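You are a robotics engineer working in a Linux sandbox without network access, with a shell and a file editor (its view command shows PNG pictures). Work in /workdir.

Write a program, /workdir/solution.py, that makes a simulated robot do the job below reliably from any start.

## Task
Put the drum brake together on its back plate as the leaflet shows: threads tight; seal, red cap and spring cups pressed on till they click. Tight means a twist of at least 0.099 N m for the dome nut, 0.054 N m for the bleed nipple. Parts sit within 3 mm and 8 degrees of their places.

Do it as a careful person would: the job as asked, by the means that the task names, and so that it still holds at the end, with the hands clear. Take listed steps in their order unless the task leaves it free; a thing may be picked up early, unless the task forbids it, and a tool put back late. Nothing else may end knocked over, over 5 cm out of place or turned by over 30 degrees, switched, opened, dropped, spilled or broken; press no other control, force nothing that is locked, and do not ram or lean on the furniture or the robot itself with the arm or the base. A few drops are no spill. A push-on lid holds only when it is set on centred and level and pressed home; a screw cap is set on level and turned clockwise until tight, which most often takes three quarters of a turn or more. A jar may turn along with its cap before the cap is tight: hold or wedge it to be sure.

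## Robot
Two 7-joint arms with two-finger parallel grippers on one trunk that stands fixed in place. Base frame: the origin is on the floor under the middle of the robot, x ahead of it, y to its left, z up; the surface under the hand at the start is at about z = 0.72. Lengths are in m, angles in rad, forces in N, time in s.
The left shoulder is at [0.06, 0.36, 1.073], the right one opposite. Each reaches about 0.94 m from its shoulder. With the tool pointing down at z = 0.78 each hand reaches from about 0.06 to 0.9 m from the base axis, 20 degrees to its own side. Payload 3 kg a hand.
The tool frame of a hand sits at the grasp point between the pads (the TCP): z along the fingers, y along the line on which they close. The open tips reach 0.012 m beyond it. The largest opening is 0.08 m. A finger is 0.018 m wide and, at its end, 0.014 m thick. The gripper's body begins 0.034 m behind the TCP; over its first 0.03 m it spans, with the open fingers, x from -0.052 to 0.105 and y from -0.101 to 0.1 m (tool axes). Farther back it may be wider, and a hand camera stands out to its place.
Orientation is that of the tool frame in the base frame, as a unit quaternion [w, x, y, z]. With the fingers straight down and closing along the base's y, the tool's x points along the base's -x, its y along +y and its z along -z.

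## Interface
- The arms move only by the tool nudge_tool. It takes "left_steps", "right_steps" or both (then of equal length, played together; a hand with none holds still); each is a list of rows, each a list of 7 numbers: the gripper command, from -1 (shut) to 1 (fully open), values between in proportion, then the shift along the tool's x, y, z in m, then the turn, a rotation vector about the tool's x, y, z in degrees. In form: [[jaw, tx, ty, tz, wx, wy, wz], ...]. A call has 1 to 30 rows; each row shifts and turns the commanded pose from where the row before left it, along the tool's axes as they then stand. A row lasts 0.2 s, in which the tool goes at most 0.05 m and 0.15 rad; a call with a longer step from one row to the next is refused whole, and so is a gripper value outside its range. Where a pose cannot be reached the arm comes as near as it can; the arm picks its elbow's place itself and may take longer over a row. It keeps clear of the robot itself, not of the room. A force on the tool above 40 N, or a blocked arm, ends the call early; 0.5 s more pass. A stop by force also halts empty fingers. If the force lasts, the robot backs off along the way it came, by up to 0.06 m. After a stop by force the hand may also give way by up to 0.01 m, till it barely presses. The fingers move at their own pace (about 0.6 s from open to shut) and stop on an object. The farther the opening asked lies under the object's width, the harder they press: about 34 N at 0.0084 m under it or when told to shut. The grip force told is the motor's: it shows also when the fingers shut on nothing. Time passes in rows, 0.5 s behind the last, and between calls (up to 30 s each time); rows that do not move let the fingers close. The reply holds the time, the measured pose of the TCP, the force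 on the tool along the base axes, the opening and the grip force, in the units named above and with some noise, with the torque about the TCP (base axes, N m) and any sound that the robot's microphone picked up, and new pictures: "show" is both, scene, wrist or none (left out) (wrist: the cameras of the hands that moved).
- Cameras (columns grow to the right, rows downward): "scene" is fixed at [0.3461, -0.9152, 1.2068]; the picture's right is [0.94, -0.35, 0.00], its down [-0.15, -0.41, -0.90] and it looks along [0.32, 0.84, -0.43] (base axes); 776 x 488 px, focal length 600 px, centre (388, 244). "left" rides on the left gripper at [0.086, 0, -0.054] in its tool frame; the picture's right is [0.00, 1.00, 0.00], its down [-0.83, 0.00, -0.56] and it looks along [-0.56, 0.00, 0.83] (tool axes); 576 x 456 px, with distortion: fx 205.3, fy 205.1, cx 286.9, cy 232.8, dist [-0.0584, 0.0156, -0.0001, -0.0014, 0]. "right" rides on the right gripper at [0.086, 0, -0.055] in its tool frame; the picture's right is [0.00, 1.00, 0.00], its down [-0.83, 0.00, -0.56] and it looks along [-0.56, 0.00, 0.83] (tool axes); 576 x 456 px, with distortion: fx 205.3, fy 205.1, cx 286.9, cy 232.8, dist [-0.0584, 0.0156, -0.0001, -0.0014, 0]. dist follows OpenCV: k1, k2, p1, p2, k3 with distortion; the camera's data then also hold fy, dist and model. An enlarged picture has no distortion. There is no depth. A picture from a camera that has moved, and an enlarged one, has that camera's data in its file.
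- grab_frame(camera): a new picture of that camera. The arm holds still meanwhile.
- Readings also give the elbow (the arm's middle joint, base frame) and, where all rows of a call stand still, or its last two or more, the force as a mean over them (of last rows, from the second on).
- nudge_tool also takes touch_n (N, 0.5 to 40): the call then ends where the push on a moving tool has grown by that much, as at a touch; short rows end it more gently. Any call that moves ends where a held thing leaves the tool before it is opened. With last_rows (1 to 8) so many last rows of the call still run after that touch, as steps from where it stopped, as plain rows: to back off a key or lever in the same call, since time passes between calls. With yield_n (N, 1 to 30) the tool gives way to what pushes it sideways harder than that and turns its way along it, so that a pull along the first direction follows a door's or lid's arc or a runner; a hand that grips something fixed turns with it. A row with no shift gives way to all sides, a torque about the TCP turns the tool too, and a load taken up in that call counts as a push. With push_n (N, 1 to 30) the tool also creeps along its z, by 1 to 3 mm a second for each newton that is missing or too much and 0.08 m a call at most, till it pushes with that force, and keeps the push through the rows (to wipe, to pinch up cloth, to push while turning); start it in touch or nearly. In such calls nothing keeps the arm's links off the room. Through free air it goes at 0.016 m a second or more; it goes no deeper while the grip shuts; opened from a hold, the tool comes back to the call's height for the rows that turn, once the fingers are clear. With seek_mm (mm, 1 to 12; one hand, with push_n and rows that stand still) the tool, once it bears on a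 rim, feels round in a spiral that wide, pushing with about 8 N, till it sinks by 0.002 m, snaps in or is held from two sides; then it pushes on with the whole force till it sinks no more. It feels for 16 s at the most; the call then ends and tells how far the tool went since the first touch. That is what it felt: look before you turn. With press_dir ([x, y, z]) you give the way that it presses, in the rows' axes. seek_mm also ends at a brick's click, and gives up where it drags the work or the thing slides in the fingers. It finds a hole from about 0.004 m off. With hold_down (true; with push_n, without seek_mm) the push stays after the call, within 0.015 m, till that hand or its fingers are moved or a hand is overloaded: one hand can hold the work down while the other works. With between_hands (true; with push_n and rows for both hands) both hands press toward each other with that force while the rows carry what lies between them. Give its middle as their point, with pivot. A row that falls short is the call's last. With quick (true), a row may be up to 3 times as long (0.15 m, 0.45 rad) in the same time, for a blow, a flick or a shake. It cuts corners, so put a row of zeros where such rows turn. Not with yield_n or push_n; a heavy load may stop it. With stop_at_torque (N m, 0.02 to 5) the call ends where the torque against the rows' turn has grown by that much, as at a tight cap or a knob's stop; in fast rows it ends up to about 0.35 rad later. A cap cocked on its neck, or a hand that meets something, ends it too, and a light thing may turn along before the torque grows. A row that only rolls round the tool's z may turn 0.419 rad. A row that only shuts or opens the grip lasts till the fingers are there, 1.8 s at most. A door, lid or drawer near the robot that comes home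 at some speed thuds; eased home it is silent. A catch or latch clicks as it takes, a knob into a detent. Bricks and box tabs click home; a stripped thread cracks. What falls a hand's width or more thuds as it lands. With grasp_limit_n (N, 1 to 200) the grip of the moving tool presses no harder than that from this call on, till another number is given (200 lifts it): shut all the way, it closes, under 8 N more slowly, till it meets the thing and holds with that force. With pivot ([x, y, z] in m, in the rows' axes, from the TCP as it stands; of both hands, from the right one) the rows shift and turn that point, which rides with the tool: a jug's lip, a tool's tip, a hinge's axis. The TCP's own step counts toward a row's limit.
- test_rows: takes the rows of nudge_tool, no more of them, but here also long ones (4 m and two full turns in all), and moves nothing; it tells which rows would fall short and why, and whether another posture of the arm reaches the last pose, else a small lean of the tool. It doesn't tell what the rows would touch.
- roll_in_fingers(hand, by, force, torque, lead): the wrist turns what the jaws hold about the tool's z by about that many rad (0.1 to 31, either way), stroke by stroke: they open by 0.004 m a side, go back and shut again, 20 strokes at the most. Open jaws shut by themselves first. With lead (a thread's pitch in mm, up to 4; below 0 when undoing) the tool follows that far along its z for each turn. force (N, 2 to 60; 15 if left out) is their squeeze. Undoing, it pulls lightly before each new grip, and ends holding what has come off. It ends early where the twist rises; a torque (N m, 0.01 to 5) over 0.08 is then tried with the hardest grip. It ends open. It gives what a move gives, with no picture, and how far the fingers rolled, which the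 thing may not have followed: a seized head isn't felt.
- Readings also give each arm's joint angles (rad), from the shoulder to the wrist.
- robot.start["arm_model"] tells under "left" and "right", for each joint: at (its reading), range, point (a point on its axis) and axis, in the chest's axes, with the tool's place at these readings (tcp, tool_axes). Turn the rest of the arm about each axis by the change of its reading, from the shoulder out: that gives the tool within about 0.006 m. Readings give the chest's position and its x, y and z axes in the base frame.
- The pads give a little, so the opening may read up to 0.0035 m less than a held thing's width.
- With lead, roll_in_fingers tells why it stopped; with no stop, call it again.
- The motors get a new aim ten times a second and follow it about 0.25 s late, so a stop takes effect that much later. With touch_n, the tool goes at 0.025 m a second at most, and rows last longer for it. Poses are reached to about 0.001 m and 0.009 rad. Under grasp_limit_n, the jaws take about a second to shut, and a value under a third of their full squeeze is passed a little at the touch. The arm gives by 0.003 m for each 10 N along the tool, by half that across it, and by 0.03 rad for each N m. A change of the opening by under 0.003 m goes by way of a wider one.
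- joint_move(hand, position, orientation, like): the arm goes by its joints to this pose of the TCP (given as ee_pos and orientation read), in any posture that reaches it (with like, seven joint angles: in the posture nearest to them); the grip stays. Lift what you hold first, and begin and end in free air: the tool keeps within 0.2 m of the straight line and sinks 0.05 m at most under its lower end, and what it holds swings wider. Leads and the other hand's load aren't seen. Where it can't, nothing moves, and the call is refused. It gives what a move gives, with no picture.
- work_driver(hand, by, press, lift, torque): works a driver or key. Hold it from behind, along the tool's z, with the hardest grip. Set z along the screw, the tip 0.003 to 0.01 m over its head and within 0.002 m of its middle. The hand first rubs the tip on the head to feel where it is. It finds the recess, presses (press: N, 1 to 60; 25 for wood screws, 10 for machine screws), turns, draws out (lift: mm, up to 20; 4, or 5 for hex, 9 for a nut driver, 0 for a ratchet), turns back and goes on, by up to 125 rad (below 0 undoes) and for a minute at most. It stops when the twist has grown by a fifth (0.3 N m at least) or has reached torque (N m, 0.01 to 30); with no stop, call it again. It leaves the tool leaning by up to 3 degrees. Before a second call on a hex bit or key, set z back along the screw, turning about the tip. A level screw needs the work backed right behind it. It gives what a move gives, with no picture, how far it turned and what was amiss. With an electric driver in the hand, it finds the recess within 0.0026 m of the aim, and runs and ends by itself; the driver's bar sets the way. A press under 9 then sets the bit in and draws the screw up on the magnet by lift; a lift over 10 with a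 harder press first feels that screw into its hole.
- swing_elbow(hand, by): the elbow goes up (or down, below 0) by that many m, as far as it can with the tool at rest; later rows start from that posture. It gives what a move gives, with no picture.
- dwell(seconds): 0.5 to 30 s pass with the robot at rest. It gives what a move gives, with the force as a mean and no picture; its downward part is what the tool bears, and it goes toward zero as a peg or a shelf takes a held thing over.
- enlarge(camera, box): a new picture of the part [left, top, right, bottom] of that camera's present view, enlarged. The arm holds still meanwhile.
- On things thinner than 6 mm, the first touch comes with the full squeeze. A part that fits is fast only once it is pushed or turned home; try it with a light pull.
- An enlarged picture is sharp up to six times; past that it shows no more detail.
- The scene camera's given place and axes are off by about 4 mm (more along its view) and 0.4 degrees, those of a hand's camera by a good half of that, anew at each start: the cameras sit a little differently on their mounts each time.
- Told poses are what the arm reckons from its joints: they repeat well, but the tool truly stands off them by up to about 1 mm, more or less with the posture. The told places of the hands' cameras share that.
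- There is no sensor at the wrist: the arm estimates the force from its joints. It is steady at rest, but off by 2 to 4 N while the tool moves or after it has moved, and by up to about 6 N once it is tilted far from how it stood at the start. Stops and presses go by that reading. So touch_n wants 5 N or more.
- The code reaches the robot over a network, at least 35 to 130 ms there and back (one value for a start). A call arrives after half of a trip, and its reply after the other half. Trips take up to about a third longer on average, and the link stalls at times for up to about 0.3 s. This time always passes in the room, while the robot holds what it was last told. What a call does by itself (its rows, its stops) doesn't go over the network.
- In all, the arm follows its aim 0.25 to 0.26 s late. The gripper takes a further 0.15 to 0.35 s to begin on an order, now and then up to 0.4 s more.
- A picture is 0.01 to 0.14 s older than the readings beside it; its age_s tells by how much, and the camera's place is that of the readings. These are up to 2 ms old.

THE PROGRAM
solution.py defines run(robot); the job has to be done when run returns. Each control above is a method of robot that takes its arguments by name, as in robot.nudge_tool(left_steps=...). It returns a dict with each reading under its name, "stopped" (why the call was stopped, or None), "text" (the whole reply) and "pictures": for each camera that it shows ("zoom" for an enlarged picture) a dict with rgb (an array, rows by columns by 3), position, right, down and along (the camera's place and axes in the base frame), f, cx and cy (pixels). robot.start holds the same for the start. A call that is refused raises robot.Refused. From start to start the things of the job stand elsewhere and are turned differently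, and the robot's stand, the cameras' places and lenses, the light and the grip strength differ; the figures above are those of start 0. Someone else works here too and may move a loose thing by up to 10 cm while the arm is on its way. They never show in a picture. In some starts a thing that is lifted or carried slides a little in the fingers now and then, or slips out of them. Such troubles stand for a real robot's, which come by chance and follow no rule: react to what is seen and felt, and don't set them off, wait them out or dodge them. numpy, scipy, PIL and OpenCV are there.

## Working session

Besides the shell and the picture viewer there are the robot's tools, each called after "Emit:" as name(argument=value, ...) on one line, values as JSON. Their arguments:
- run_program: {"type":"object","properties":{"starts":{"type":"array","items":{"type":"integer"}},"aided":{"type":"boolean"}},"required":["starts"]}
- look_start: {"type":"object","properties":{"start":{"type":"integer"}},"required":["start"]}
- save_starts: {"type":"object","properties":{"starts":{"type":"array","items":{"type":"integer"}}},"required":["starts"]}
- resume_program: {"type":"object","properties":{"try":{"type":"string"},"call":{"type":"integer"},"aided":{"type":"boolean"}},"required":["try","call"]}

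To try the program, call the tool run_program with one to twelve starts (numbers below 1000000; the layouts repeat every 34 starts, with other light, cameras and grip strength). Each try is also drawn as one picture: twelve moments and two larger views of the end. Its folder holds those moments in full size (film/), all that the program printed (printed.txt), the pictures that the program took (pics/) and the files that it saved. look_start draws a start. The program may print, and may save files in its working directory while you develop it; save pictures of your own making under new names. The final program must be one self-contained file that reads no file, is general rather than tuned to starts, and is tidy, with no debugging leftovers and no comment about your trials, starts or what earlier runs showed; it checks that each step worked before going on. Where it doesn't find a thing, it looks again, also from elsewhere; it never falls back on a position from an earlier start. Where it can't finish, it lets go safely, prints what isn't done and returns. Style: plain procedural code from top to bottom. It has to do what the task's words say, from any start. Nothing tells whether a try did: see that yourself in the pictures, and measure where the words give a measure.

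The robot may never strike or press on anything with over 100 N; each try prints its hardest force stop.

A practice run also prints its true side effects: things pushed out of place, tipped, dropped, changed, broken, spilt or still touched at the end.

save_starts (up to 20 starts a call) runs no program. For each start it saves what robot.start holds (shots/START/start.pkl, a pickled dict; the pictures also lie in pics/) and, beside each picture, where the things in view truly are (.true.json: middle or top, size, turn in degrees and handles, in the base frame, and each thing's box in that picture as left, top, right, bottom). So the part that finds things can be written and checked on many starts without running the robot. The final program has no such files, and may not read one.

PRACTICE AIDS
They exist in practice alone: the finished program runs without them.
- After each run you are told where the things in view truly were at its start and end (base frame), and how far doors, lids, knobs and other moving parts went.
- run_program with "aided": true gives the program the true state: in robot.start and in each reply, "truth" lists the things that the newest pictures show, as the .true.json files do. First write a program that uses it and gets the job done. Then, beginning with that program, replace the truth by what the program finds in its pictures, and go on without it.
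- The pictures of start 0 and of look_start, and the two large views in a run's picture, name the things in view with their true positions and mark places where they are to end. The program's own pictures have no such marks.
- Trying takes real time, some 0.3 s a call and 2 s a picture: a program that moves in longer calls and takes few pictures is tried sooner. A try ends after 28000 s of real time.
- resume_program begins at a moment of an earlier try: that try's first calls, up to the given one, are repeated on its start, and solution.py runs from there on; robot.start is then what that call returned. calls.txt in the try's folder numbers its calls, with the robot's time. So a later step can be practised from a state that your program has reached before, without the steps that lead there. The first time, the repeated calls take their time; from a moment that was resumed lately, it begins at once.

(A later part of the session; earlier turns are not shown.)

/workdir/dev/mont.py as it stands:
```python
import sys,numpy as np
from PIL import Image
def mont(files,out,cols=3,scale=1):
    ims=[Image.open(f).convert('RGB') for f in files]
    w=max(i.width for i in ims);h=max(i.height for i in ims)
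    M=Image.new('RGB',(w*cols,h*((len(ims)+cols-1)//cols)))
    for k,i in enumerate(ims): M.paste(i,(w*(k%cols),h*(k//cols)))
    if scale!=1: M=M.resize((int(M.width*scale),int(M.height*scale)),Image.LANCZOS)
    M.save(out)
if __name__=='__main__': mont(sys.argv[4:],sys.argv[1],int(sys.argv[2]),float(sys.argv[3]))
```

Emit:
run_program(starts=[0,3,6,14,17,18,19,11], aided=true)

```text
start 0: the program ran to its end; ended at 174 s after 142 calls; force stops 0; side effects: none; picture: runs/010_start0/film.png
truly, at the start (base frame, m): brake back plate middle [0.681, -0.092, 0.75], turned 95.0 degrees; brake shoe middle [0.576, 0.311, 0.744], turned 84.0 degrees; steady spring middle [0.655, -0.332, 0.736], turned -26.0 degrees; brake shoe middle [0.566, 0.219, 0.744], turned -96.0 degrees; steady spring middle [0.483, -0.062, 0.727], turned -6.0 degrees; adjuster strut middle [0.531, 0.04, 0.729], turned 19.0 degrees; anchor link middle [0.594, -0.449, 0.741], turned -92.0 degrees; wheel cylinder middle [0.467, -0.205, 0.742], turned -165.0 degrees; dome nut middle [0.483, -0.148, 0.728], turned 121.0 degrees; spring cup middle [0.536, -0.395, 0.739], turned -92.0 degrees; dome nut middle [0.645, -0.263, 0.737], turned 8.0 degrees; spring cup middle [0.534, -0.457, 0.739], turned -92.0 degrees; bleed nipple middle [0.448, -0.385, 0.731], turned -38.0 degrees; dust cap middle [0.809, -0.448, 0.727], turned -2.0 degrees; hub seal middle [0.444, -0.011, 0.726], turned 166.0 degrees; spring board middle [0.597, -0.366, 0.729], turned -92.0 degrees
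truly, at the end (base frame, m): brake back plate middle [0.681, -0.092, 0.75], turned 95.0 degrees; brake shoe middle [0.576, 0.311, 0.744], turned 84.0 degrees; steady spring middle [0.655, -0.332, 0.736], turned -26.0 degrees; brake shoe middle [0.566, 0.219, 0.744], turned -96.0 degrees; steady spring middle [0.483, -0.062, 0.727], turned -6.0 degrees; adjuster strut middle [0.531, 0.04, 0.729], turned 19.0 degrees; anchor link middle [0.594, -0.449, 0.741], turned -92.0 degrees; wheel cylinder middle [0.467, -0.205, 0.742], turned -165.0 degrees; dome nut middle [0.483, -0.148, 0.728], turned 121.0 degrees; spring cup middle [0.536, -0.395, 0.739], turned -92.0 degrees; dome nut middle [0.645, -0.263, 0.737], turned 8.0 degrees; spring cup middle [0.534, -0.457, 0.739], turned -92.0 degrees; bleed nipple middle [0.448, -0.385, 0.731], turned -38.0 degrees; dust cap middle [0.809, -0.448, 0.727], turned -2.0 degrees; hub seal middle [0.498, -0.02, 0.726], turned 160.0 degrees; spring board middle [0.597, -0.366, 0.729], turned -92.0 degrees
grip left 0.0 -> 0.0 26.6 None t 8.6
grip left 0.08 -> 0.0799 0.0 None t 10.3
grip right 0.0 -> 0.0 26.4 None t 48.6
grip right 0.08 -> 0.0799 0.1 None t 50.3

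start 3: the program ran to its end; ended at 158 s after 142 calls; force stops 0; side effects: none; picture: runs/010_start3/film.png
truly, at the start (base frame, m): brake back plate middle [0.808, -0.043, 0.75], turned 179.0 degrees; brake shoe middle [0.655, 0.368, 0.744], turned 90.0 degrees; steady spring middle [0.715, -0.325, 0.736], turned 12.0 degrees; brake shoe middle [0.568, 0.25, 0.738], turned -80.0 degrees; steady spring middle [0.614, -0.072, 0.727], turned -43.0 degrees; adjuster strut middle [0.648, 0.457, 0.731], turned -169.0 degrees; anchor link middle [0.638, -0.378, 0.741], turned -91.0 degrees; wheel cylinder middle [0.807, -0.408, 0.742], turned -164.0 degrees; dome nut middle [0.609, 0.062, 0.728], turned -153.0 degrees; spring cup middle [0.579, -0.325, 0.739], turned -91.0 degrees; dome nut middle [0.403, -0.344, 0.728], turned -81.0 degrees; spring cup middle [0.578, -0.387, 0.739], turned -91.0 degrees; bleed nipple middle [0.576, -0.138, 0.731], turned -32.0 degrees; dust cap middle [0.669, -0.121, 0.727], turned 53.0 degrees; hub seal middle [0.722, -0.198, 0.735], turned -50.0 degrees; spring board middle [0.64, -0.295, 0.729], turned -91.0 degrees
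truly, at the end (base frame, m): brake back plate middle [0.808, -0.043, 0.75], turned 179.0 degrees; brake shoe middle [0.655, 0.368, 0.744], turned 90.0 degrees; steady spring middle [0.667, -0.308, 0.736], turned 16.0 degrees; brake shoe middle [0.568, 0.25, 0.738], turned -80.0 degrees; steady spring middle [0.614, -0.072, 0.727], turned -43.0 degrees; adjuster strut middle [0.648, 0.457, 0.731], turned -169.0 degrees; anchor link middle [0.638, -0.378, 0.741], turned -91.0 degrees; wheel cylinder middle [0.807, -0.408, 0.742], turned -164.0 degrees; dome nut middle [0.609, 0.062, 0.728], turned -153.0 degrees; spring cup middle [0.579, -0.325, 0.739], turned -91.0 degrees; dome nut middle [0.403, -0.344, 0.728], turned -81.0 degrees; spring cup middle [0.578, -0.387, 0.739], turned -91.0 degrees; bleed nipple middle [0.576, -0.138, 0.731], turned -32.0 degrees; dust cap middle [0.669, -0.121, 0.727], turned 53.0 degrees; hub seal middle [0.722, -0.198, 0.735], turned -50.0 degrees; spring board middle [0.64, -0.295, 0.729], turned -91.0 degrees
grip left 0.0 -> 0.0 14.6 None t 7.7
grip left 0.08 -> 0.0797 0.1 None t 9.8
grip right 0.0 -> 0.0 19.1 None t 46.1
grip right 0.08 -> 0.08 0.1 None t 48.0

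start 6: the program ran to its end; ended at 159 s after 142 calls; force stops 0; side effects: none; picture: runs/010_start6/film.png
truly, at the start (base frame, m): brake back plate middle [0.773, -0.04, 0.75], turned 91.0 degrees; brake shoe middle [0.592, 0.407, 0.744], turned 106.0 degrees; steady spring middle [0.744, -0.334, 0.736], turned 179.0 degrees; brake shoe middle [0.617, 0.319, 0.744], turned -74.0 degrees; steady spring middle [0.411, -0.44, 0.727], turned -38.0 degrees; adjuster strut middle [0.563, 0.209, 0.74], turned -118.0 degrees; anchor link middle [0.655, -0.383, 0.741], turned -90.0 degrees; wheel cylinder middle [0.696, -0.255, 0.751], turned 78.0 degrees; dome nut middle [0.595, -0.055, 0.728], turned -15.0 degrees; spring cup middle [0.595, -0.331, 0.739], turned -90.0 degrees; dome nut middle [0.658, -0.501, 0.728], turned -97.0 degrees; spring cup middle [0.595, -0.393, 0.739], turned -90.0 degrees; bleed nipple middle [0.543, -0.189, 0.731], turned -146.0 degrees; dust cap middle [0.526, -0.269, 0.727], turned 142.0 degrees; hub seal middle [0.495, -0.381, 0.726], turned -69.0 degrees; shoe board middle [0.616, 0.323, 0.731], turned -74.0 degrees
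truly, at the end (base frame, m): brake back plate middle [0.773, -0.04, 0.75], turned 91.0 degrees; brake shoe middle [0.592, 0.407, 0.744], turned 106.0 degrees; steady spring middle [0.744, -0.334, 0.736], turned 179.0 degrees; brake shoe middle [0.617, 0.319, 0.744], turned -74.0 degrees; steady spring middle [0.411, -0.44, 0.727], turned -38.0 degrees; adjuster strut middle [0.563, 0.209, 0.74], turned -118.0 degrees; anchor link middle [0.655, -0.383, 0.741], turned -90.0 degrees; wheel cylinder middle [0.696, -0.255, 0.751], turned 78.0 degrees; dome nut middle [0.595, -0.055, 0.728], turned -15.0 degrees; spring cup middle [0.595, -0.331, 0.739], turned -90.0 degrees; dome nut middle [0.658, -0.501, 0.728], turned -97.0 degrees; spring cup middle [0.595, -0.393, 0.739], turned -90.0 degrees; bleed nipple middle [0.543, -0.189, 0.731], turned -146.0 degrees; dust cap middle [0.526, -0.269, 0.727], turned 142.0 degrees; hub seal middle [0.495, -0.381, 0.726], turned -69.0 degrees; shoe board middle [0.616, 0.323, 0.731], turned -74.0 degrees
grip left 0.0 -> 0.0 21.3 None t 6.5
grip left 0.08 -> 0.0798 0.0 None t 8.1
grip right 0.0 -> 0.0 33.2 None t 51.9
grip right 0.08 -> 0.0801 0.1 None t 53.6

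start 14: the program ran to its end; ended at 171 s after 142 calls; force stops 0; side effects: none; picture: runs/010_start14/film.png
truly, at the start (base frame, m): brake back plate middle [0.776, 0.099, 0.75], turned -90.0 degrees; brake shoe middle [0.634, 0.478, 0.744], turned 102.0 degrees; steady spring middle [0.525, 0.211, 0.727], turned 111.0 degrees; brake shoe middle [0.653, 0.388, 0.744], turned -78.0 degrees; steady spring middle [0.765, -0.162, 0.736], turned -124.0 degrees; adjuster strut middle [0.652, 0.203, 0.729], turned -5.0 degrees; anchor link middle [0.705, -0.283, 0.741], turned -90.0 degrees; wheel cylinder middle [0.679, -0.372, 0.742], turned -90.0 degrees; dome nut middle [0.778, -0.062, 0.728], turned 141.0 degrees; spring cup middle [0.645, -0.231, 0.739], turned -90.0 degrees; dome nut middle [0.772, -0.381, 0.728], turned 150.0 degrees; spring cup middle [0.645, -0.293, 0.739], turned -90.0 degrees; bleed nipple middle [0.593, -0.083, 0.726], turned 147.0 degrees; dust cap middle [0.56, -0.241, 0.727], turned 24.0 degrees; hub seal middle [0.57, 0.014, 0.726], turned 87.0 degrees; shoe board middle [0.652, 0.392, 0.731], turned -78.0 degrees
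truly, at the end (base frame, m): brake back plate middle [0.776, 0.099, 0.75], turned -90.0 degrees; brake shoe middle [0.634, 0.478, 0.744], turned 102.0 degrees; steady spring middle [0.525, 0.211, 0.727], turned 111.0 degrees; brake shoe middle [0.653, 0.388, 0.744], turned -78.0 degrees; steady spring middle [0.765, -0.162, 0.736], turned -124.0 degrees; adjuster strut middle [0.652, 0.203, 0.729], turned -5.0 degrees; anchor link middle [0.705, -0.283, 0.741], turned -90.0 degrees; wheel cylinder middle [0.679, -0.372, 0.742], turned -90.0 degrees; dome nut middle [0.778, -0.062, 0.728], turned 141.0 degrees; spring cup middle [0.645, -0.231, 0.739], turned -90.0 degrees; dome nut middle [0.772, -0.381, 0.728], turned 150.0 degrees; spring cup middle [0.645, -0.293, 0.739], turned -90.0 degrees; bleed nipple middle [0.593, -0.083, 0.726], turned 147.0 degrees; dust cap middle [0.56, -0.241, 0.727], turned 24.0 degrees; hub seal middle [0.57, 0.014, 0.726], turned 87.0 degrees; shoe board middle [0.652, 0.392, 0.731], turned -78.0 degrees
grip left 0.0 -> 0.0 31.7 None t 7.4
grip left 0.08 -> 0.0799 0.0 None t 9.2
grip right 0.0 -> 0.0 29.3 None t 63.5
grip right 0.08 -> 0.0799 0.1 None t 65.3

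start 17: the program ran to its end; ended at 168 s after 142 calls; force stops 0; side effects: none; picture: runs/010_start17/film.png
truly, at the start (base frame, m): brake back plate middle [0.757, -0.061, 0.75], turned -150.0 degrees; brake shoe middle [0.61, 0.323, 0.744], turned 89.0 degrees; steady spring middle [0.5, -0.102, 0.727], turned 122.0 degrees; brake shoe middle [0.609, 0.231, 0.744], turned -91.0 degrees; steady spring middle [0.577, -0.197, 0.727], turned 68.0 degrees; adjuster strut middle [0.632, 0.12, 0.745], turned 0.0 degrees; anchor link middle [0.655, -0.433, 0.741], turned -90.0 degrees; wheel cylinder middle [0.802, -0.262, 0.742], turned 31.0 degrees; dome nut middle [0.716, -0.182, 0.727], turned 71.0 degrees; spring cup middle [0.595, -0.381, 0.739], turned -90.0 degrees; dome nut middle [0.648, -0.216, 0.728], turned 3.0 degrees; spring cup middle [0.595, -0.443, 0.739], turned -90.0 degrees; bleed nipple middle [0.501, -0.239, 0.731], turned 111.0 degrees; dust cap middle [0.529, -0.308, 0.727], turned -73.0 degrees; hub seal middle [0.475, -0.369, 0.726], turned 109.0 degrees; shoe board middle [0.609, 0.235, 0.731], turned -91.0 degrees
truly, at the end (base frame, m): brake back plate middle [0.757, -0.061, 0.75], turned -150.0 degrees; brake shoe middle [0.61, 0.323, 0.744], turned 89.0 degrees; steady spring middle [0.5, -0.102, 0.727], turned 122.0 degrees; brake shoe middle [0.609, 0.231, 0.744], turned -91.0 degrees; steady spring middle [0.577, -0.197, 0.727], turned 68.0 degrees; adjuster strut middle [0.632, 0.12, 0.745], turned 0.0 degrees; anchor link middle [0.655, -0.433, 0.741], turned -90.0 degrees; wheel cylinder middle [0.802, -0.262, 0.742], turned 31.0 degrees; dome nut middle [0.716, -0.182, 0.727], turned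 71.0 degrees; spring cup middle [0.595, -0.381, 0.739], turned -90.0 degrees; dome nut middle [0.648, -0.216, 0.728], turned 3.0 degrees; spring cup middle [0.595, -0.443, 0.739], turned -90.0 degrees; bleed nipple middle [0.501, -0.239, 0.731], turned 111.0 degrees; dust cap middle [0.529, -0.308, 0.727], turned -73.0 degrees; hub seal middle [0.475, -0.369, 0.726], turned 109.0 degrees; spring board middle [0.655, -0.35, 0.729], turned -90.0 degrees
grip left 0.0 -> 0.0 29.1 None t 6.4
grip left 0.08 -> 0.0797 0.0 None t 8.3
grip right 0.0 -> 0.0 29.4 None t 54.7
grip right 0.08 -> 0.0797 0.1 None t 56.6

start 18: the program ran to its end; ended at 171 s after 142 calls; force stops 0; side effects: none; picture: runs/010_start18/film.png
truly, at the start (base frame, m): brake back plate middle [0.545, 0.033, 0.75], turned 24.0 degrees; brake shoe middle [0.655, 0.418, 0.744], turned 90.0 degrees; steady spring middle [0.556, -0.123, 0.726], turned 89.0 degrees; brake shoe middle [0.655, 0.272, 0.745], turned -141.0 degrees; steady spring middle [0.834, 0.042, 0.727], turned 84.0 degrees; adjuster strut middle [0.755, 0.106, 0.731], turned 163.0 degrees; anchor link middle [0.655, -0.333, 0.741], turned -90.0 degrees; wheel cylinder middle [0.517, -0.316, 0.742], turned 52.0 degrees; dome nut middle [0.616, -0.111, 0.727], turned 161.0 degrees; spring cup middle [0.595, -0.281, 0.739], turned -90.0 degrees; dome nut middle [0.795, -0.226, 0.728], turned 100.0 degrees; spring cup middle [0.595, -0.343, 0.739], turned -90.0 degrees; bleed nipple middle [0.621, -0.174, 0.74], turned 97.0 degrees; dust cap middle [0.747, 0.002, 0.727], turned -118.0 degrees; hub seal middle [0.715, -0.249, 0.735], turned 170.0 degrees; shoe board middle [0.655, 0.33, 0.731], turned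 -90.0 degrees
truly, at the end (base frame, m): brake back plate middle [0.545, 0.033, 0.75], turned 24.0 degrees; brake shoe middle [0.655, 0.418, 0.744], turned 90.0 degrees; steady spring middle [0.556, -0.123, 0.726], turned 89.0 degrees; brake shoe middle [0.655, 0.272, 0.745], turned -141.0 degrees; steady spring middle [0.834, 0.042, 0.727], turned 84.0 degrees; adjuster strut middle [0.755, 0.106, 0.731], turned 163.0 degrees; anchor link middle [0.655, -0.333, 0.741], turned -90.0 degrees; wheel cylinder middle [0.517, -0.316, 0.742], turned 52.0 degrees; dome nut middle [0.616, -0.111, 0.727], turned 161.0 degrees; spring cup middle [0.595, -0.281, 0.739], turned -90.0 degrees; dome nut middle [0.795, -0.226, 0.728], turned 100.0 degrees; spring cup middle [0.595, -0.343, 0.739], turned -90.0 degrees; bleed nipple middle [0.621, -0.174, 0.74], turned 97.0 degrees; dust cap middle [0.747, 0.002, 0.727], turned -118.0 degrees; hub seal middle [0.715, -0.249, 0.735], turned 170.0 degrees; shoe board middle [0.655, 0.33, 0.731], turned -90.0 degrees
grip left 0.0 -> 0.0 29.3 None t 8.1
grip left 0.08 -> 0.08 0.1 None t 10.1
grip right 0.0 -> 0.0 26.9 None t 59.0
grip right 0.08 -> 0.08 0.0 None t 60.9

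start 19: the program ran to its end; ended at 168 s after 142 calls; force stops 0; side effects: none; picture: runs/010_start19/film.png
truly, at the start (base frame, m): brake back plate middle [0.68, 0.081, 0.75], turned 83.0 degrees; brake shoe middle [0.605, 0.468, 0.744], turned 90.0 degrees; steady spring middle [0.698, 0.214, 0.727], turned -9.0 degrees; brake shoe middle [0.574, 0.265, 0.745], turned 94.0 degrees; steady spring middle [0.584, -0.105, 0.736], turned 159.0 degrees; adjuster strut middle [0.451, 0.406, 0.729], turned -108.0 degrees; anchor link middle [0.605, -0.283, 0.741], turned -90.0 degrees; wheel cylinder middle [0.497, -0.024, 0.742], turned 37.0 degrees; dome nut middle [0.657, -0.138, 0.737], turned -164.0 degrees; spring cup middle [0.545, -0.231, 0.739], turned -90.0 degrees; dome nut middle [0.522, -0.144, 0.737], turned 77.0 degrees; spring cup middle [0.545, -0.293, 0.739], turned -90.0 degrees; bleed nipple middle [0.669, -0.237, 0.74], turned 170.0 degrees; dust cap middle [0.837, -0.01, 0.727], turned 117.0 degrees; hub seal middle [0.42, -0.214, 0.726], turned 59.0 degrees; spring board middle [0.605, -0.2, 0.729], turned -90.0 degrees
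truly, at the end (base frame, m): brake back plate middle [0.68, 0.081, 0.75], turned 83.0 degrees; brake shoe middle [0.605, 0.468, 0.744], turned 90.0 degrees; steady spring middle [0.698, 0.214, 0.727], turned -9.0 degrees; brake shoe middle [0.574, 0.265, 0.745], turned 94.0 degrees; steady spring middle [0.584, -0.105, 0.736], turned 159.0 degrees; adjuster strut middle [0.451, 0.406, 0.729], turned -108.0 degrees; anchor link middle [0.605, -0.283, 0.741], turned -90.0 degrees; wheel cylinder middle [0.497, -0.024, 0.742], turned 37.0 degrees; dome nut middle [0.657, -0.138, 0.737], turned -164.0 degrees; spring cup middle [0.545, -0.231, 0.739], turned -90.0 degrees; dome nut middle [0.522, -0.144, 0.737], turned 77.0 degrees; spring cup middle [0.545, -0.293, 0.739], turned -90.0 degrees; bleed nipple middle [0.669, -0.237, 0.74], turned 170.0 degrees; dust cap middle [0.837, -0.01, 0.727], turned 117.0 degrees; hub seal middle [0.42, -0.214, 0.726], turned 59.0 degrees; shoe board middle [0.605, 0.38, 0.731], turned -90.0 degrees
grip left 0.0 -> 0.0 29.9 None t 8.2
grip left 0.08 -> 0.0798 0.1 None t 9.9
grip right 0.0 -> 0.0 30.6 None t 57.7
grip right 0.08 -> 0.0798 0.1 None t 59.6

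start 11: the program ran to its end; ended at 158 s after 142 calls; force stops 0; side effects: none; picture: runs/010_start11/film.png
truly, at the start (base frame, m): brake back plate middle [0.595, -0.037, 0.75], turned 76.0 degrees; brake shoe middle [0.667, 0.336, 0.744], turned 84.0 degrees; steady spring middle [0.797, 0.076, 0.727], turned 81.0 degrees; brake shoe middle [0.657, 0.245, 0.744], turned -96.0 degrees; steady spring middle [0.888, -0.14, 0.727], turned 147.0 degrees; adjuster strut middle [0.617, 0.14, 0.738], turned -149.0 degrees; anchor link middle [0.705, -0.383, 0.741], turned -90.0 degrees; wheel cylinder middle [0.746, -0.255, 0.751], turned -173.0 degrees; dome nut middle [0.578, -0.257, 0.728], turned 157.0 degrees; spring cup middle [0.645, -0.331, 0.739], turned -90.0 degrees; dome nut middle [0.742, -0.422, 0.737], turned 7.0 degrees; spring cup middle [0.645, -0.393, 0.739], turned -90.0 degrees; bleed nipple middle [0.761, -0.121, 0.731], turned -178.0 degrees; dust cap middle [0.925, -0.346, 0.727], turned -145.0 degrees; hub seal middle [0.777, -0.027, 0.726], turned 86.0 degrees; shoe board middle [0.657, 0.249, 0.731], turned -96.0 degrees
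truly, at the end (base frame, m): brake back plate middle [0.595, -0.037, 0.75], turned 76.0 degrees; brake shoe middle [0.667, 0.336, 0.744], turned 84.0 degrees; steady spring middle [0.797, 0.076, 0.727], turned 81.0 degrees; brake shoe middle [0.657, 0.245, 0.744], turned -96.0 degrees; steady spring middle [0.888, -0.14, 0.727], turned 147.0 degrees; adjuster strut middle [0.617, 0.14, 0.738], turned -149.0 degrees; anchor link middle [0.705, -0.383, 0.741], turned -90.0 degrees; wheel cylinder middle [0.746, -0.255, 0.751], turned -173.0 degrees; dome nut middle [0.578, -0.257, 0.728], turned 157.0 degrees; spring cup middle [0.645, -0.331, 0.739], turned -90.0 degrees; dome nut middle [0.742, -0.422, 0.737], turned 7.0 degrees; spring cup middle [0.645, -0.393, 0.739], turned -90.0 degrees; bleed nipple middle [0.761, -0.121, 0.731], turned -178.0 degrees; dust cap middle [0.925, -0.346, 0.727], turned -145.0 degrees; hub seal middle [0.777, -0.027, 0.726], turned 86.0 degrees
grip left 0.0 -> 0.0 15.0 None t 5.8
grip left 0.08 -> 0.08 0.0 None t 7.6
grip right 0.0 -> 0.0 13.8 None t 50.8
grip right 0.08 -> 0.0799 0.0 None t 52.7
```

```bash
cd /workdir; ls runs; cat runs/01*/printed.txt | grep short | cut -c1-300 | head
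```

```text
002_start0
003_start0
004_start0
005_start0
006_start0
007_start0
008_start0
009_start0
010_start0
010_start11
010_start14
010_start17
010_start18
010_start19
010_start3
010_start6
```

```bash
cd /workdir
python3 - <<'EOF'
import pickle,glob,numpy as np
np.set_printoptions(precision=4,suppress=True)
for f in ['fing_left_0','fing_left_1','fing_left_2','sv_0.62_0.22']:
    z=pickle.load(open(f'runs/010_start3/{f}.pkl','rb'))
    p,R=z['tool']
    print(f,z['f'],z['cx'],z['cy'],R.T@(z['position']-p),R.T@z['along'],R.T@z['right'],z['rgb'].shape)
M={'left':[],'right':[]}
from scipy.spatial.transform import Rotation as Rot
for s in range(20):
    d=pickle.load(open(f'shots/{s}/start.pkl','rb'))
    for h in M:
        q=d[h+'_orientation'];R=Rot.from_quat([*q[1:],q[0]]).as_matrix();z=d['pictures'][h]
        M[h].append(np.r_[R.T@(z['position']-d[h+'_ee_pos']),R.T@z['along'],R.T@z['right']])
for h in M: print(h,np.mean(M[h],0),np.std(M[h],0),sep='\n')
EOF
cd runs/010_start18; python3 ../../dev/mont.py ../../dev/m.png 5 0.6 $(for x in 0.43 0.62 0.81; do for y in -0.42 -0.21 0 0.22 0.44; do echo sv_${x}_$y.png; done; done)
```

```text
fing_left_0 1000.0 -219.9 -211.9 [ 0.0849  0.0002 -0.0554] [-0.5622  0.0001  0.827 ] [ 0.0001  1.     -0.0002] (454, 576, 3)
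fing_left_1 1006.6 804.4 -213.2 [ 0.0849  0.0002 -0.0555] [-0.5621  0.0005  0.827 ] [ 0.0001  1.     -0.0006] (454, 576, 3)
fing_left_2 1029.7 286.4 -222.5 [ 0.0851  0.0005 -0.0553] [-0.5623  0.0005  0.827 ] [ 0.0002  1.     -0.0004] (454, 576, 3)
sv_0.62_0.22 677.4 290.3 302.9 [ 0.085   0.0008 -0.0551] [-0.5614 -0.0006  0.8275] [-0.0014  1.     -0.0002] (454, 576, 3)
left
[ 0.0856  0.0001 -0.0553 -0.5622 -0.0003  0.827  -0.0001  1.      0.0003]
[0.0008 0.0007 0.0002 0.0008 0.0011 0.0006 0.0011 0.     0.0009]
right
[ 0.0857  0.     -0.0543 -0.5623 -0.0003  0.827  -0.0004  1.      0.0001]
[0.0003 0.0003 0.0002 0.0008 0.0009 0.0006 0.0012 0.     0.0007]
```

View /workdir/dev/m.png

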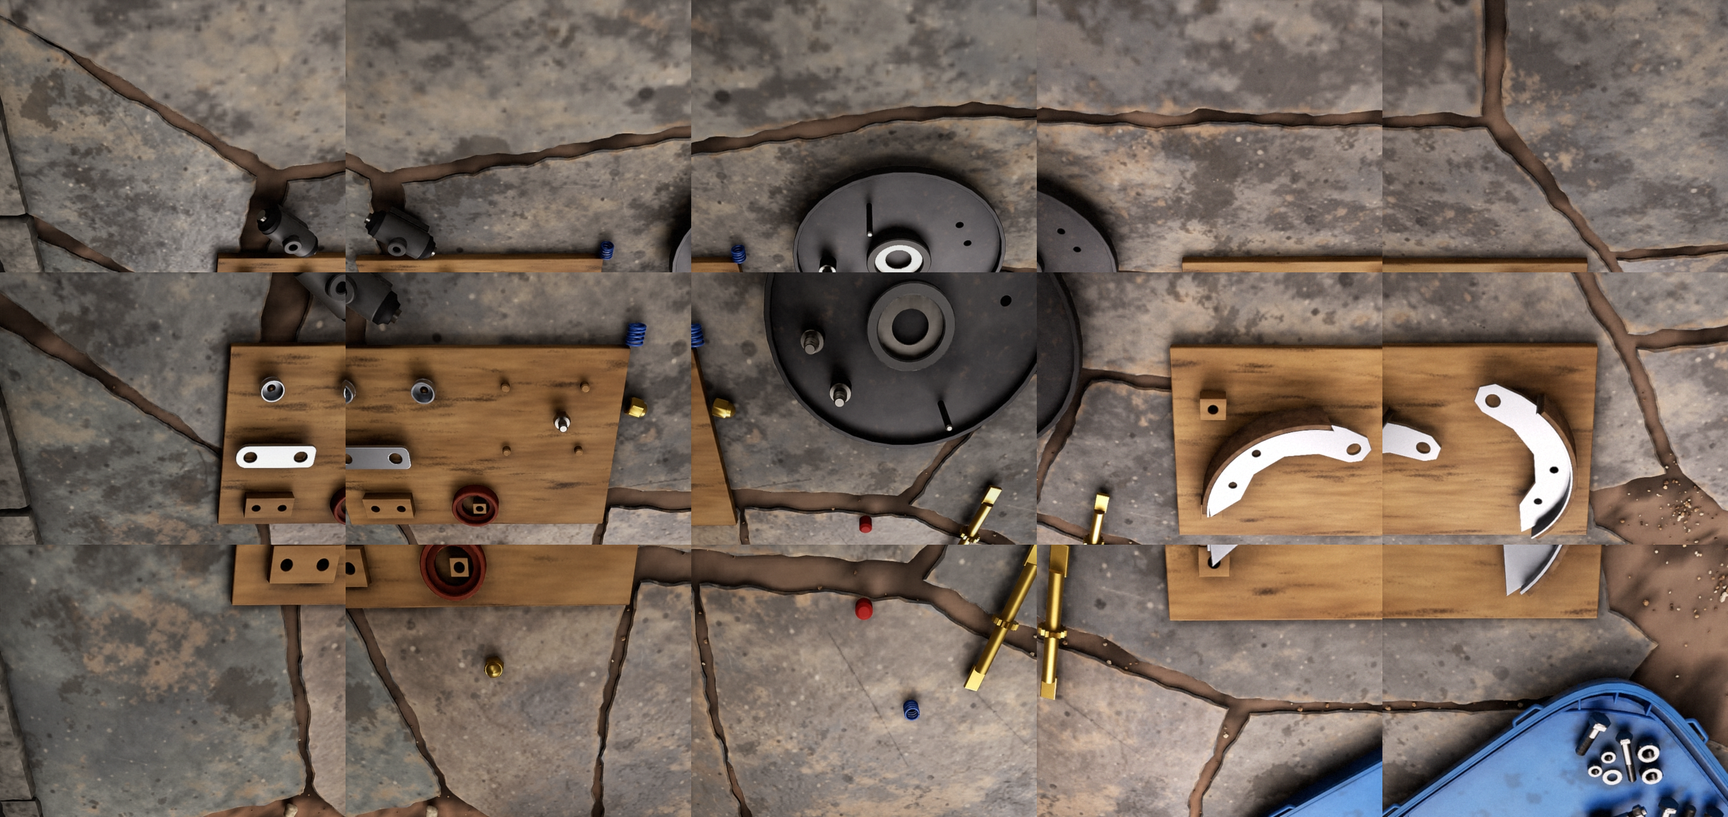

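```bash
cd /workdir; python3 - <<'EOF'
import pickle,glob,numpy as np
from scipy.spatial.transform import Rotation as Rot
np.set_printoptions(precision=2,suppress=True,linewidth=150)
a=np.arctan2(0.5623,0.827); print(np.degrees(a))
Rc=np.array([[0,1,0],[-np.cos(a),0,-np.sin(a)],[-np.sin(a),0,np.cos(a)]]).T
for s in (3,18,0):
  for h in ('left','right'):
    L=[]
    for f in sorted(glob.glob(f'runs/010_start{s}/*_*.pkl')):
        z=pickle.load(open(f,'rb'))
        if z['hand']!=h: continue
        p,R=z['tool']; C=np.array([z['right'],z['down'],z['along']]).T; Rt=C@Rc.T
        L.append(np.r_[p*100,np.degrees(np.arctan2(-R[1,0],-R[0,0])),Rt.T@(z['position']-p)*1e3,np.degrees(Rot.from_matrix(R.T@Rt).as_rotvec())])
    L=np.array(L); print(s,h,L[:,4:].mean(0),L[:,4:].std(0))
    if s==3 and h=='left': print(L)
EOF
```

```text
34.21285952527532
3 left [ 85.09   0.5  -55.27  -0.02   0.02   0.04] [0.25 0.32 0.14 0.04 0.05 0.06]
[[ 64.81  45.66  82.01 -15.74  85.31   0.94 -55.24  -0.09   0.04   0.08]
 [ 64.83  45.74  80.08  44.31  84.95  -0.26 -55.4   -0.09   0.09   0.05]
 [ 65.4   36.79  90.39 -24.13  85.66   0.75 -55.12   0.04  -0.02   0.12]
 [ 65.48  36.85  87.41  36.36  84.97   0.24 -55.13  -0.04  -0.02   0.19]
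 [ 56.82  24.99  89.79 -36.94  85.42   0.79 -55.26  -0.07  -0.     0.02]
 [ 56.85  24.94  86.85  22.96  84.62   0.46 -55.3    0.     0.05   0.01]
 [ 38.04  49.96  99.99  -0.    84.9    0.22 -55.39  -0.01   0.    -0.  ]
 [ 38.04  49.96  99.99  -0.    84.9    0.24 -55.48  -0.03   0.01  -0.01]
 [ 38.04  49.95 100.    -0.    85.1    0.54 -55.31  -0.02  -0.    -0.01]
 [ 35.69  22.02  96.44  -0.34  85.08   0.75 -55.23   0.     0.08   0.01]
 [ 35.56  43.99  96.45   0.11  85.35   0.67 -55.36   0.07   0.07   0.03]
 [ 54.57  21.99  96.47   0.11  85.05   0.67 -54.98  -0.01   0.06   0.08]
 [ 54.65  43.96  96.47  -0.11  84.97   0.92 -55.39   0.03  -0.04  -0.03]
 [ 73.62  22.08  96.34   0.11  85.14   0.32 -55.03  -0.04   0.05   0.08]
 [ 73.61  44.01  96.59  -0.    84.9    0.3  -55.39   0.01  -0.11   0.04]]
3 right [ 85.39   0.08 -54.26  -0.02   0.     0.04] [0.2  0.31 0.34 0.06 0.08 0.06]
18 left [ 86.24  -0.25 -55.12   0.04  -0.03   0.03] [0.23 0.3  0.31 0.05 0.05 0.06]
18 right [ 85.88   0.02 -54.24   0.02  -0.02   0.02] [0.22 0.32 0.37 0.06 0.07 0.09]
0 left [ 85.98   1.02 -55.11   0.02   0.02   0.02] [0.59 0.21 0.33 0.07 0.07 0.06]
0 right [ 85.5    0.38 -54.26  -0.01  -0.02   0.01] [0.27 0.33 0.28 0.05 0.06 0.07]
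```

```bash
cd /workdir; ls; ls dev; cat dev/dl.py; cat dev/kin.py; cat dev/tr.py; cat solution.py
```

```text
dev
pics
runs
shots
solution.py
start0
__pycache__
dl.py
kin.py
m.png
m2.png
mont.py
scenes0.png
scenes12.png
scenes16.png
scenes4.png
scenes8.png
tr.py
import numpy as np, pickle, time
from scipy.spatial.transform import Rotation as Rot
from PIL import Image
def qR(q): return Rot.from_quat([q[1],q[2],q[3],q[0]]).as_matrix()
def Rq(R):
    q=Rot.from_matrix(R).as_quat(); return [q[3],q[0],q[1],q[2]]
def rz(a): return Rot.from_euler('z',a,degrees=True).as_matrix()
def ry(a): return Rot.from_euler('y',a,degrees=True).as_matrix()
def rx(a): return Rot.from_euler('x',a,degrees=True).as_matrix()
DOWN=np.diag([-1.,1,-1])
def down(yaw,tilt=0): return rz(yaw)@DOWN@ry(tilt)
class D:
    def __init__(s,robot):
        s.r=robot; s.last=robot.start; s.jaw={'left':1,'right':1}; s.n=0; s.pics={}
    def pose(s,h): return np.array(s.last[h+'_ee_pos']),qR(s.last[h+'_orientation'])
    def call(s,name,**k):
        t=time.time()
        r=getattr(s.r,name)(**k)
        if 'left_ee_pos' in r or 'right_ee_pos' in r: s.last={**s.last,**r}
        s.dt=time.time()-t
        return r
    def rows(s,h,p,R,step=0.045,n=None):
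        p0,R0=s.pose(h)
        rv=Rot.from_matrix(R0.T@R).as_rotvec()
        if n is None: n=max(1,int(np.ceil(max(np.linalg.norm(p-p0)/step,np.linalg.norm(rv)/0.14))))
        rows=[];Rc=R0
        for i in range(n):
            rows.append([s.jaw[h],*(Rc.T@(p-p0)/n),*np.degrees(rv/n)])
            Rc=Rc@Rot.from_rotvec(rv/n).as_matrix()
        return [[float(x) for x in r] for r in rows]
    def move(s,h,p,R=None,step=0.045,n=None,v=True,**k):
        if R is None: R=s.pose(h)[1]
        p=np.array(p,float)
        rows=s.rows(h,p,R,step,n)
        for i in range(0,len(rows),30):
            r=s.call('nudge_tool',**{h+'_steps':rows[i:i+30]},**k)
            if r['stopped']: break
        p1,R1=s.pose(h)
        if v: print('move',h,np.round(p,4),'err mm',np.round((p1-p)*1e3,2),'deg',np.round(np.degrees(Rot.from_matrix(R1@R.T).as_rotvec()),2),'F',r.get(h+'_force'),r['stopped'],'t',r['time'],'wall %.1f'%s.dt)
        return r
    def grip(s,h,w,**k):
        s.jaw[h]=float(np.clip(w/0.04-1,-1,1))
        r=s.call('nudge_tool',**{h+'_steps':[[s.jaw[h],0,0,0,0,0,0]]},**k)
        print('grip',h,w,'->',r[h+'_grip_width'],r[h+'_gripper_force'],r['stopped'],'t',r['time'])
        return r
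    def cam(s,h):
        c=s.r.start['pictures'].get(h) if 'pictures' in s.r.start else None
        p,R=s.pose(h)
        Rc=np.array([[0,1,0],[-0.8274,0,-0.5616],[-0.5616,0,0.8274]]).T
        return p+R@np.array([0.086,0,-0.0545]),R@Rc
    def zoom(s,h,P,size,name):
        if h=='scene':
            c=s.sc; o=np.array(c['position']); R=np.array([c['right'],c['down'],c['along']]).T; f=c['f'];cx,cy=388,244;k=(0,0);W,H=776,488
        else:
            o,R=s.cam(h); f=205.3;cx,cy=286.9,232.8;k=(-0.0584,0.0156);W,H=576,456
        q=R.T@(np.array(P)-o); x=q[:2]/q[2]; r2=x@x; x=x*(1+k[0]*r2+k[1]*r2*r2)
        u,v=cx+f*x[0],cy+f*x[1]; hw=max(f*size/2/q[2],W/12*0.6); hh=hw*H/W
        hw=min(hw,W/2);hh=min(hh,H/2)
        u=np.clip(u,hw,W-hw);v=np.clip(v,hh,H-hh)
        r=s.call('enlarge',camera=h,box=[int(u-hw),int(v-hh),int(u+hw),int(v+hh)])
        z=r['pictures']['zoom']; s.save(z,name,h); return z
    def frame(s,h,name):
        r=s.call('grab_frame',camera=h); z=r['pictures'][h]; s.save(z,name,h); return z
    def save(s,z,name,h):
        Image.fromarray(z['rgb']).save(name+'.png')
        z=dict(z); z['hand']=h
        if h!='scene': z['tool']=s.pose(h)
        pickle.dump(z,open(name+'.pkl','wb'))
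    def aim(s,h,P,dist,yaw,elev=56):
        R=down(yaw,56-elev)
        R=down(yaw,elev-56)
        al=R@np.array([-0.5616,0,0.8274])
        return s.move(h,np.array(P)-al*dist-R@np.array([0.086,0,-0.0545]),R)
import numpy as np
from scipy.spatial.transform import Rotation as Rot
def fk(m,q):
    R=np.eye(3);t=np.zeros(3);pts=[];axs=[]
    for p,a,q0,qi in zip(m['point'],m['axis'],m['at'],q):
        p=np.array(p);a=np.array(a)/np.linalg.norm(a)
        pts.append(R@p+t);axs.append(R@a)
        Q=Rot.from_rotvec(a*(qi-q0)).as_matrix()
        t=R@(p-Q@p)+t;R=R@Q
    return R@np.array(m['tcp'])+t,R@np.array(m['tool_axes']).T,np.array(pts),np.array(axs)
import json,pickle
def truth(s):
    T={}
    for c in ('scene','left','right'):
        j=json.load(open(f'/workdir/shots/{s}/pics/000_{c}.true.json'))
        if isinstance(j,list): j=j[0]
        for t in j['things']:
            T[(t['name'],tuple(t['centre']))]=t
    return [T[k] for k in sorted(T)]
import sys; sys.path.insert(0,'/workdir/dev')
from dl import *
import json
def run(robot):
    d=D(robot)
    T=[t for t in robot.start['truth']]
    pickle.dump(robot.start,open('start.pkl','wb'))
    park={'left':[0.38,0.5,1.0],'right':[0.38,-0.5,1.0]}
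    def mv(h,p,R):
        for k in range(3):
            r=d.move(h,p,R,v=False)
            if np.linalg.norm(d.pose(h)[0]-p)<0.004: return True
            print('short',h,p,[l for l in r['text'].split('\n') if 'short' in l or 'row' in l])
        return False
    for h in park:
        mv(h,park[h],down(0))
    for h,ys in (('left',[0.44,0.22]),('right',[-0.42,-0.21,0])):
        p,R=d.pose(h)
        d.zoom(h,p+R@np.array([0,0.047,0]),0.05,f'fing_{h}_0')
        d.zoom(h,p+R@np.array([0,-0.047,0]),0.05,f'fing_{h}_1')
        w0=d.last[h+'_grip_width']
        d.grip(h,0.0)
        d.zoom(h,p,0.05,f'fing_{h}_2')
        json.dump([w0,d.last[h+'_grip_width']],open(f'fing_{h}.json','w'))
        d.grip(h,0.08)
        for i,y in enumerate(ys):
            for x in [0.43,0.62,0.81][::(-1)**i]:
                mv(h,np.array([x-0.074,y,0.965]),down(0))
                d.zoom(h,[x,y,0.72],0.28,f'sv_{x}_{y}')
        for k,t in enumerate(T):
            c=np.array(t['centre']); n=t['name'].replace(' ','')
            left=n in('brakeshoe','adjusterstrut','shoeboard') or (c[1]>0.1 and n!='brakebackplate')
            if left!=(h=='left'): continue
            sh=np.array([0.06,0.36 if left else -0.36]); v=c[:2]-sh; r=np.linalg.norm(v); az=np.degrees(np.arctan2(v[1],v[0]))
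            size=max(t['size'])*1.25+0.03
            for j,(dy,hh) in enumerate(((-25,0.09),(35,0.06))):
                if size>0.2: hh+=0.07
                tcp=c+[0,0,hh]; tcp[2]=max(tcp[2],0.80)
                if r>0.76: tcp[:2]-=v/r*(r-0.76)
                if j==0: mv(h,np.r_[d.pose(h)[0][:2],0.86],d.pose(h)[1]); mv(h,np.r_[tcp[:2],max(0.86,tcp[2])],down(az+dy))
                mv(h,tcp,down(az+dy))
                d.zoom(h,c,size,f'cu_{n}_{k}_{j}')
                pickle.dump((t,d.last.get('truth')),open(f'cu_{n}_{k}_{j}.truth','wb'))
        mv(h,np.r_[d.pose(h)[0][:2],0.95],d.pose(h)[1])
        mv(h,park[h],down(0))
```

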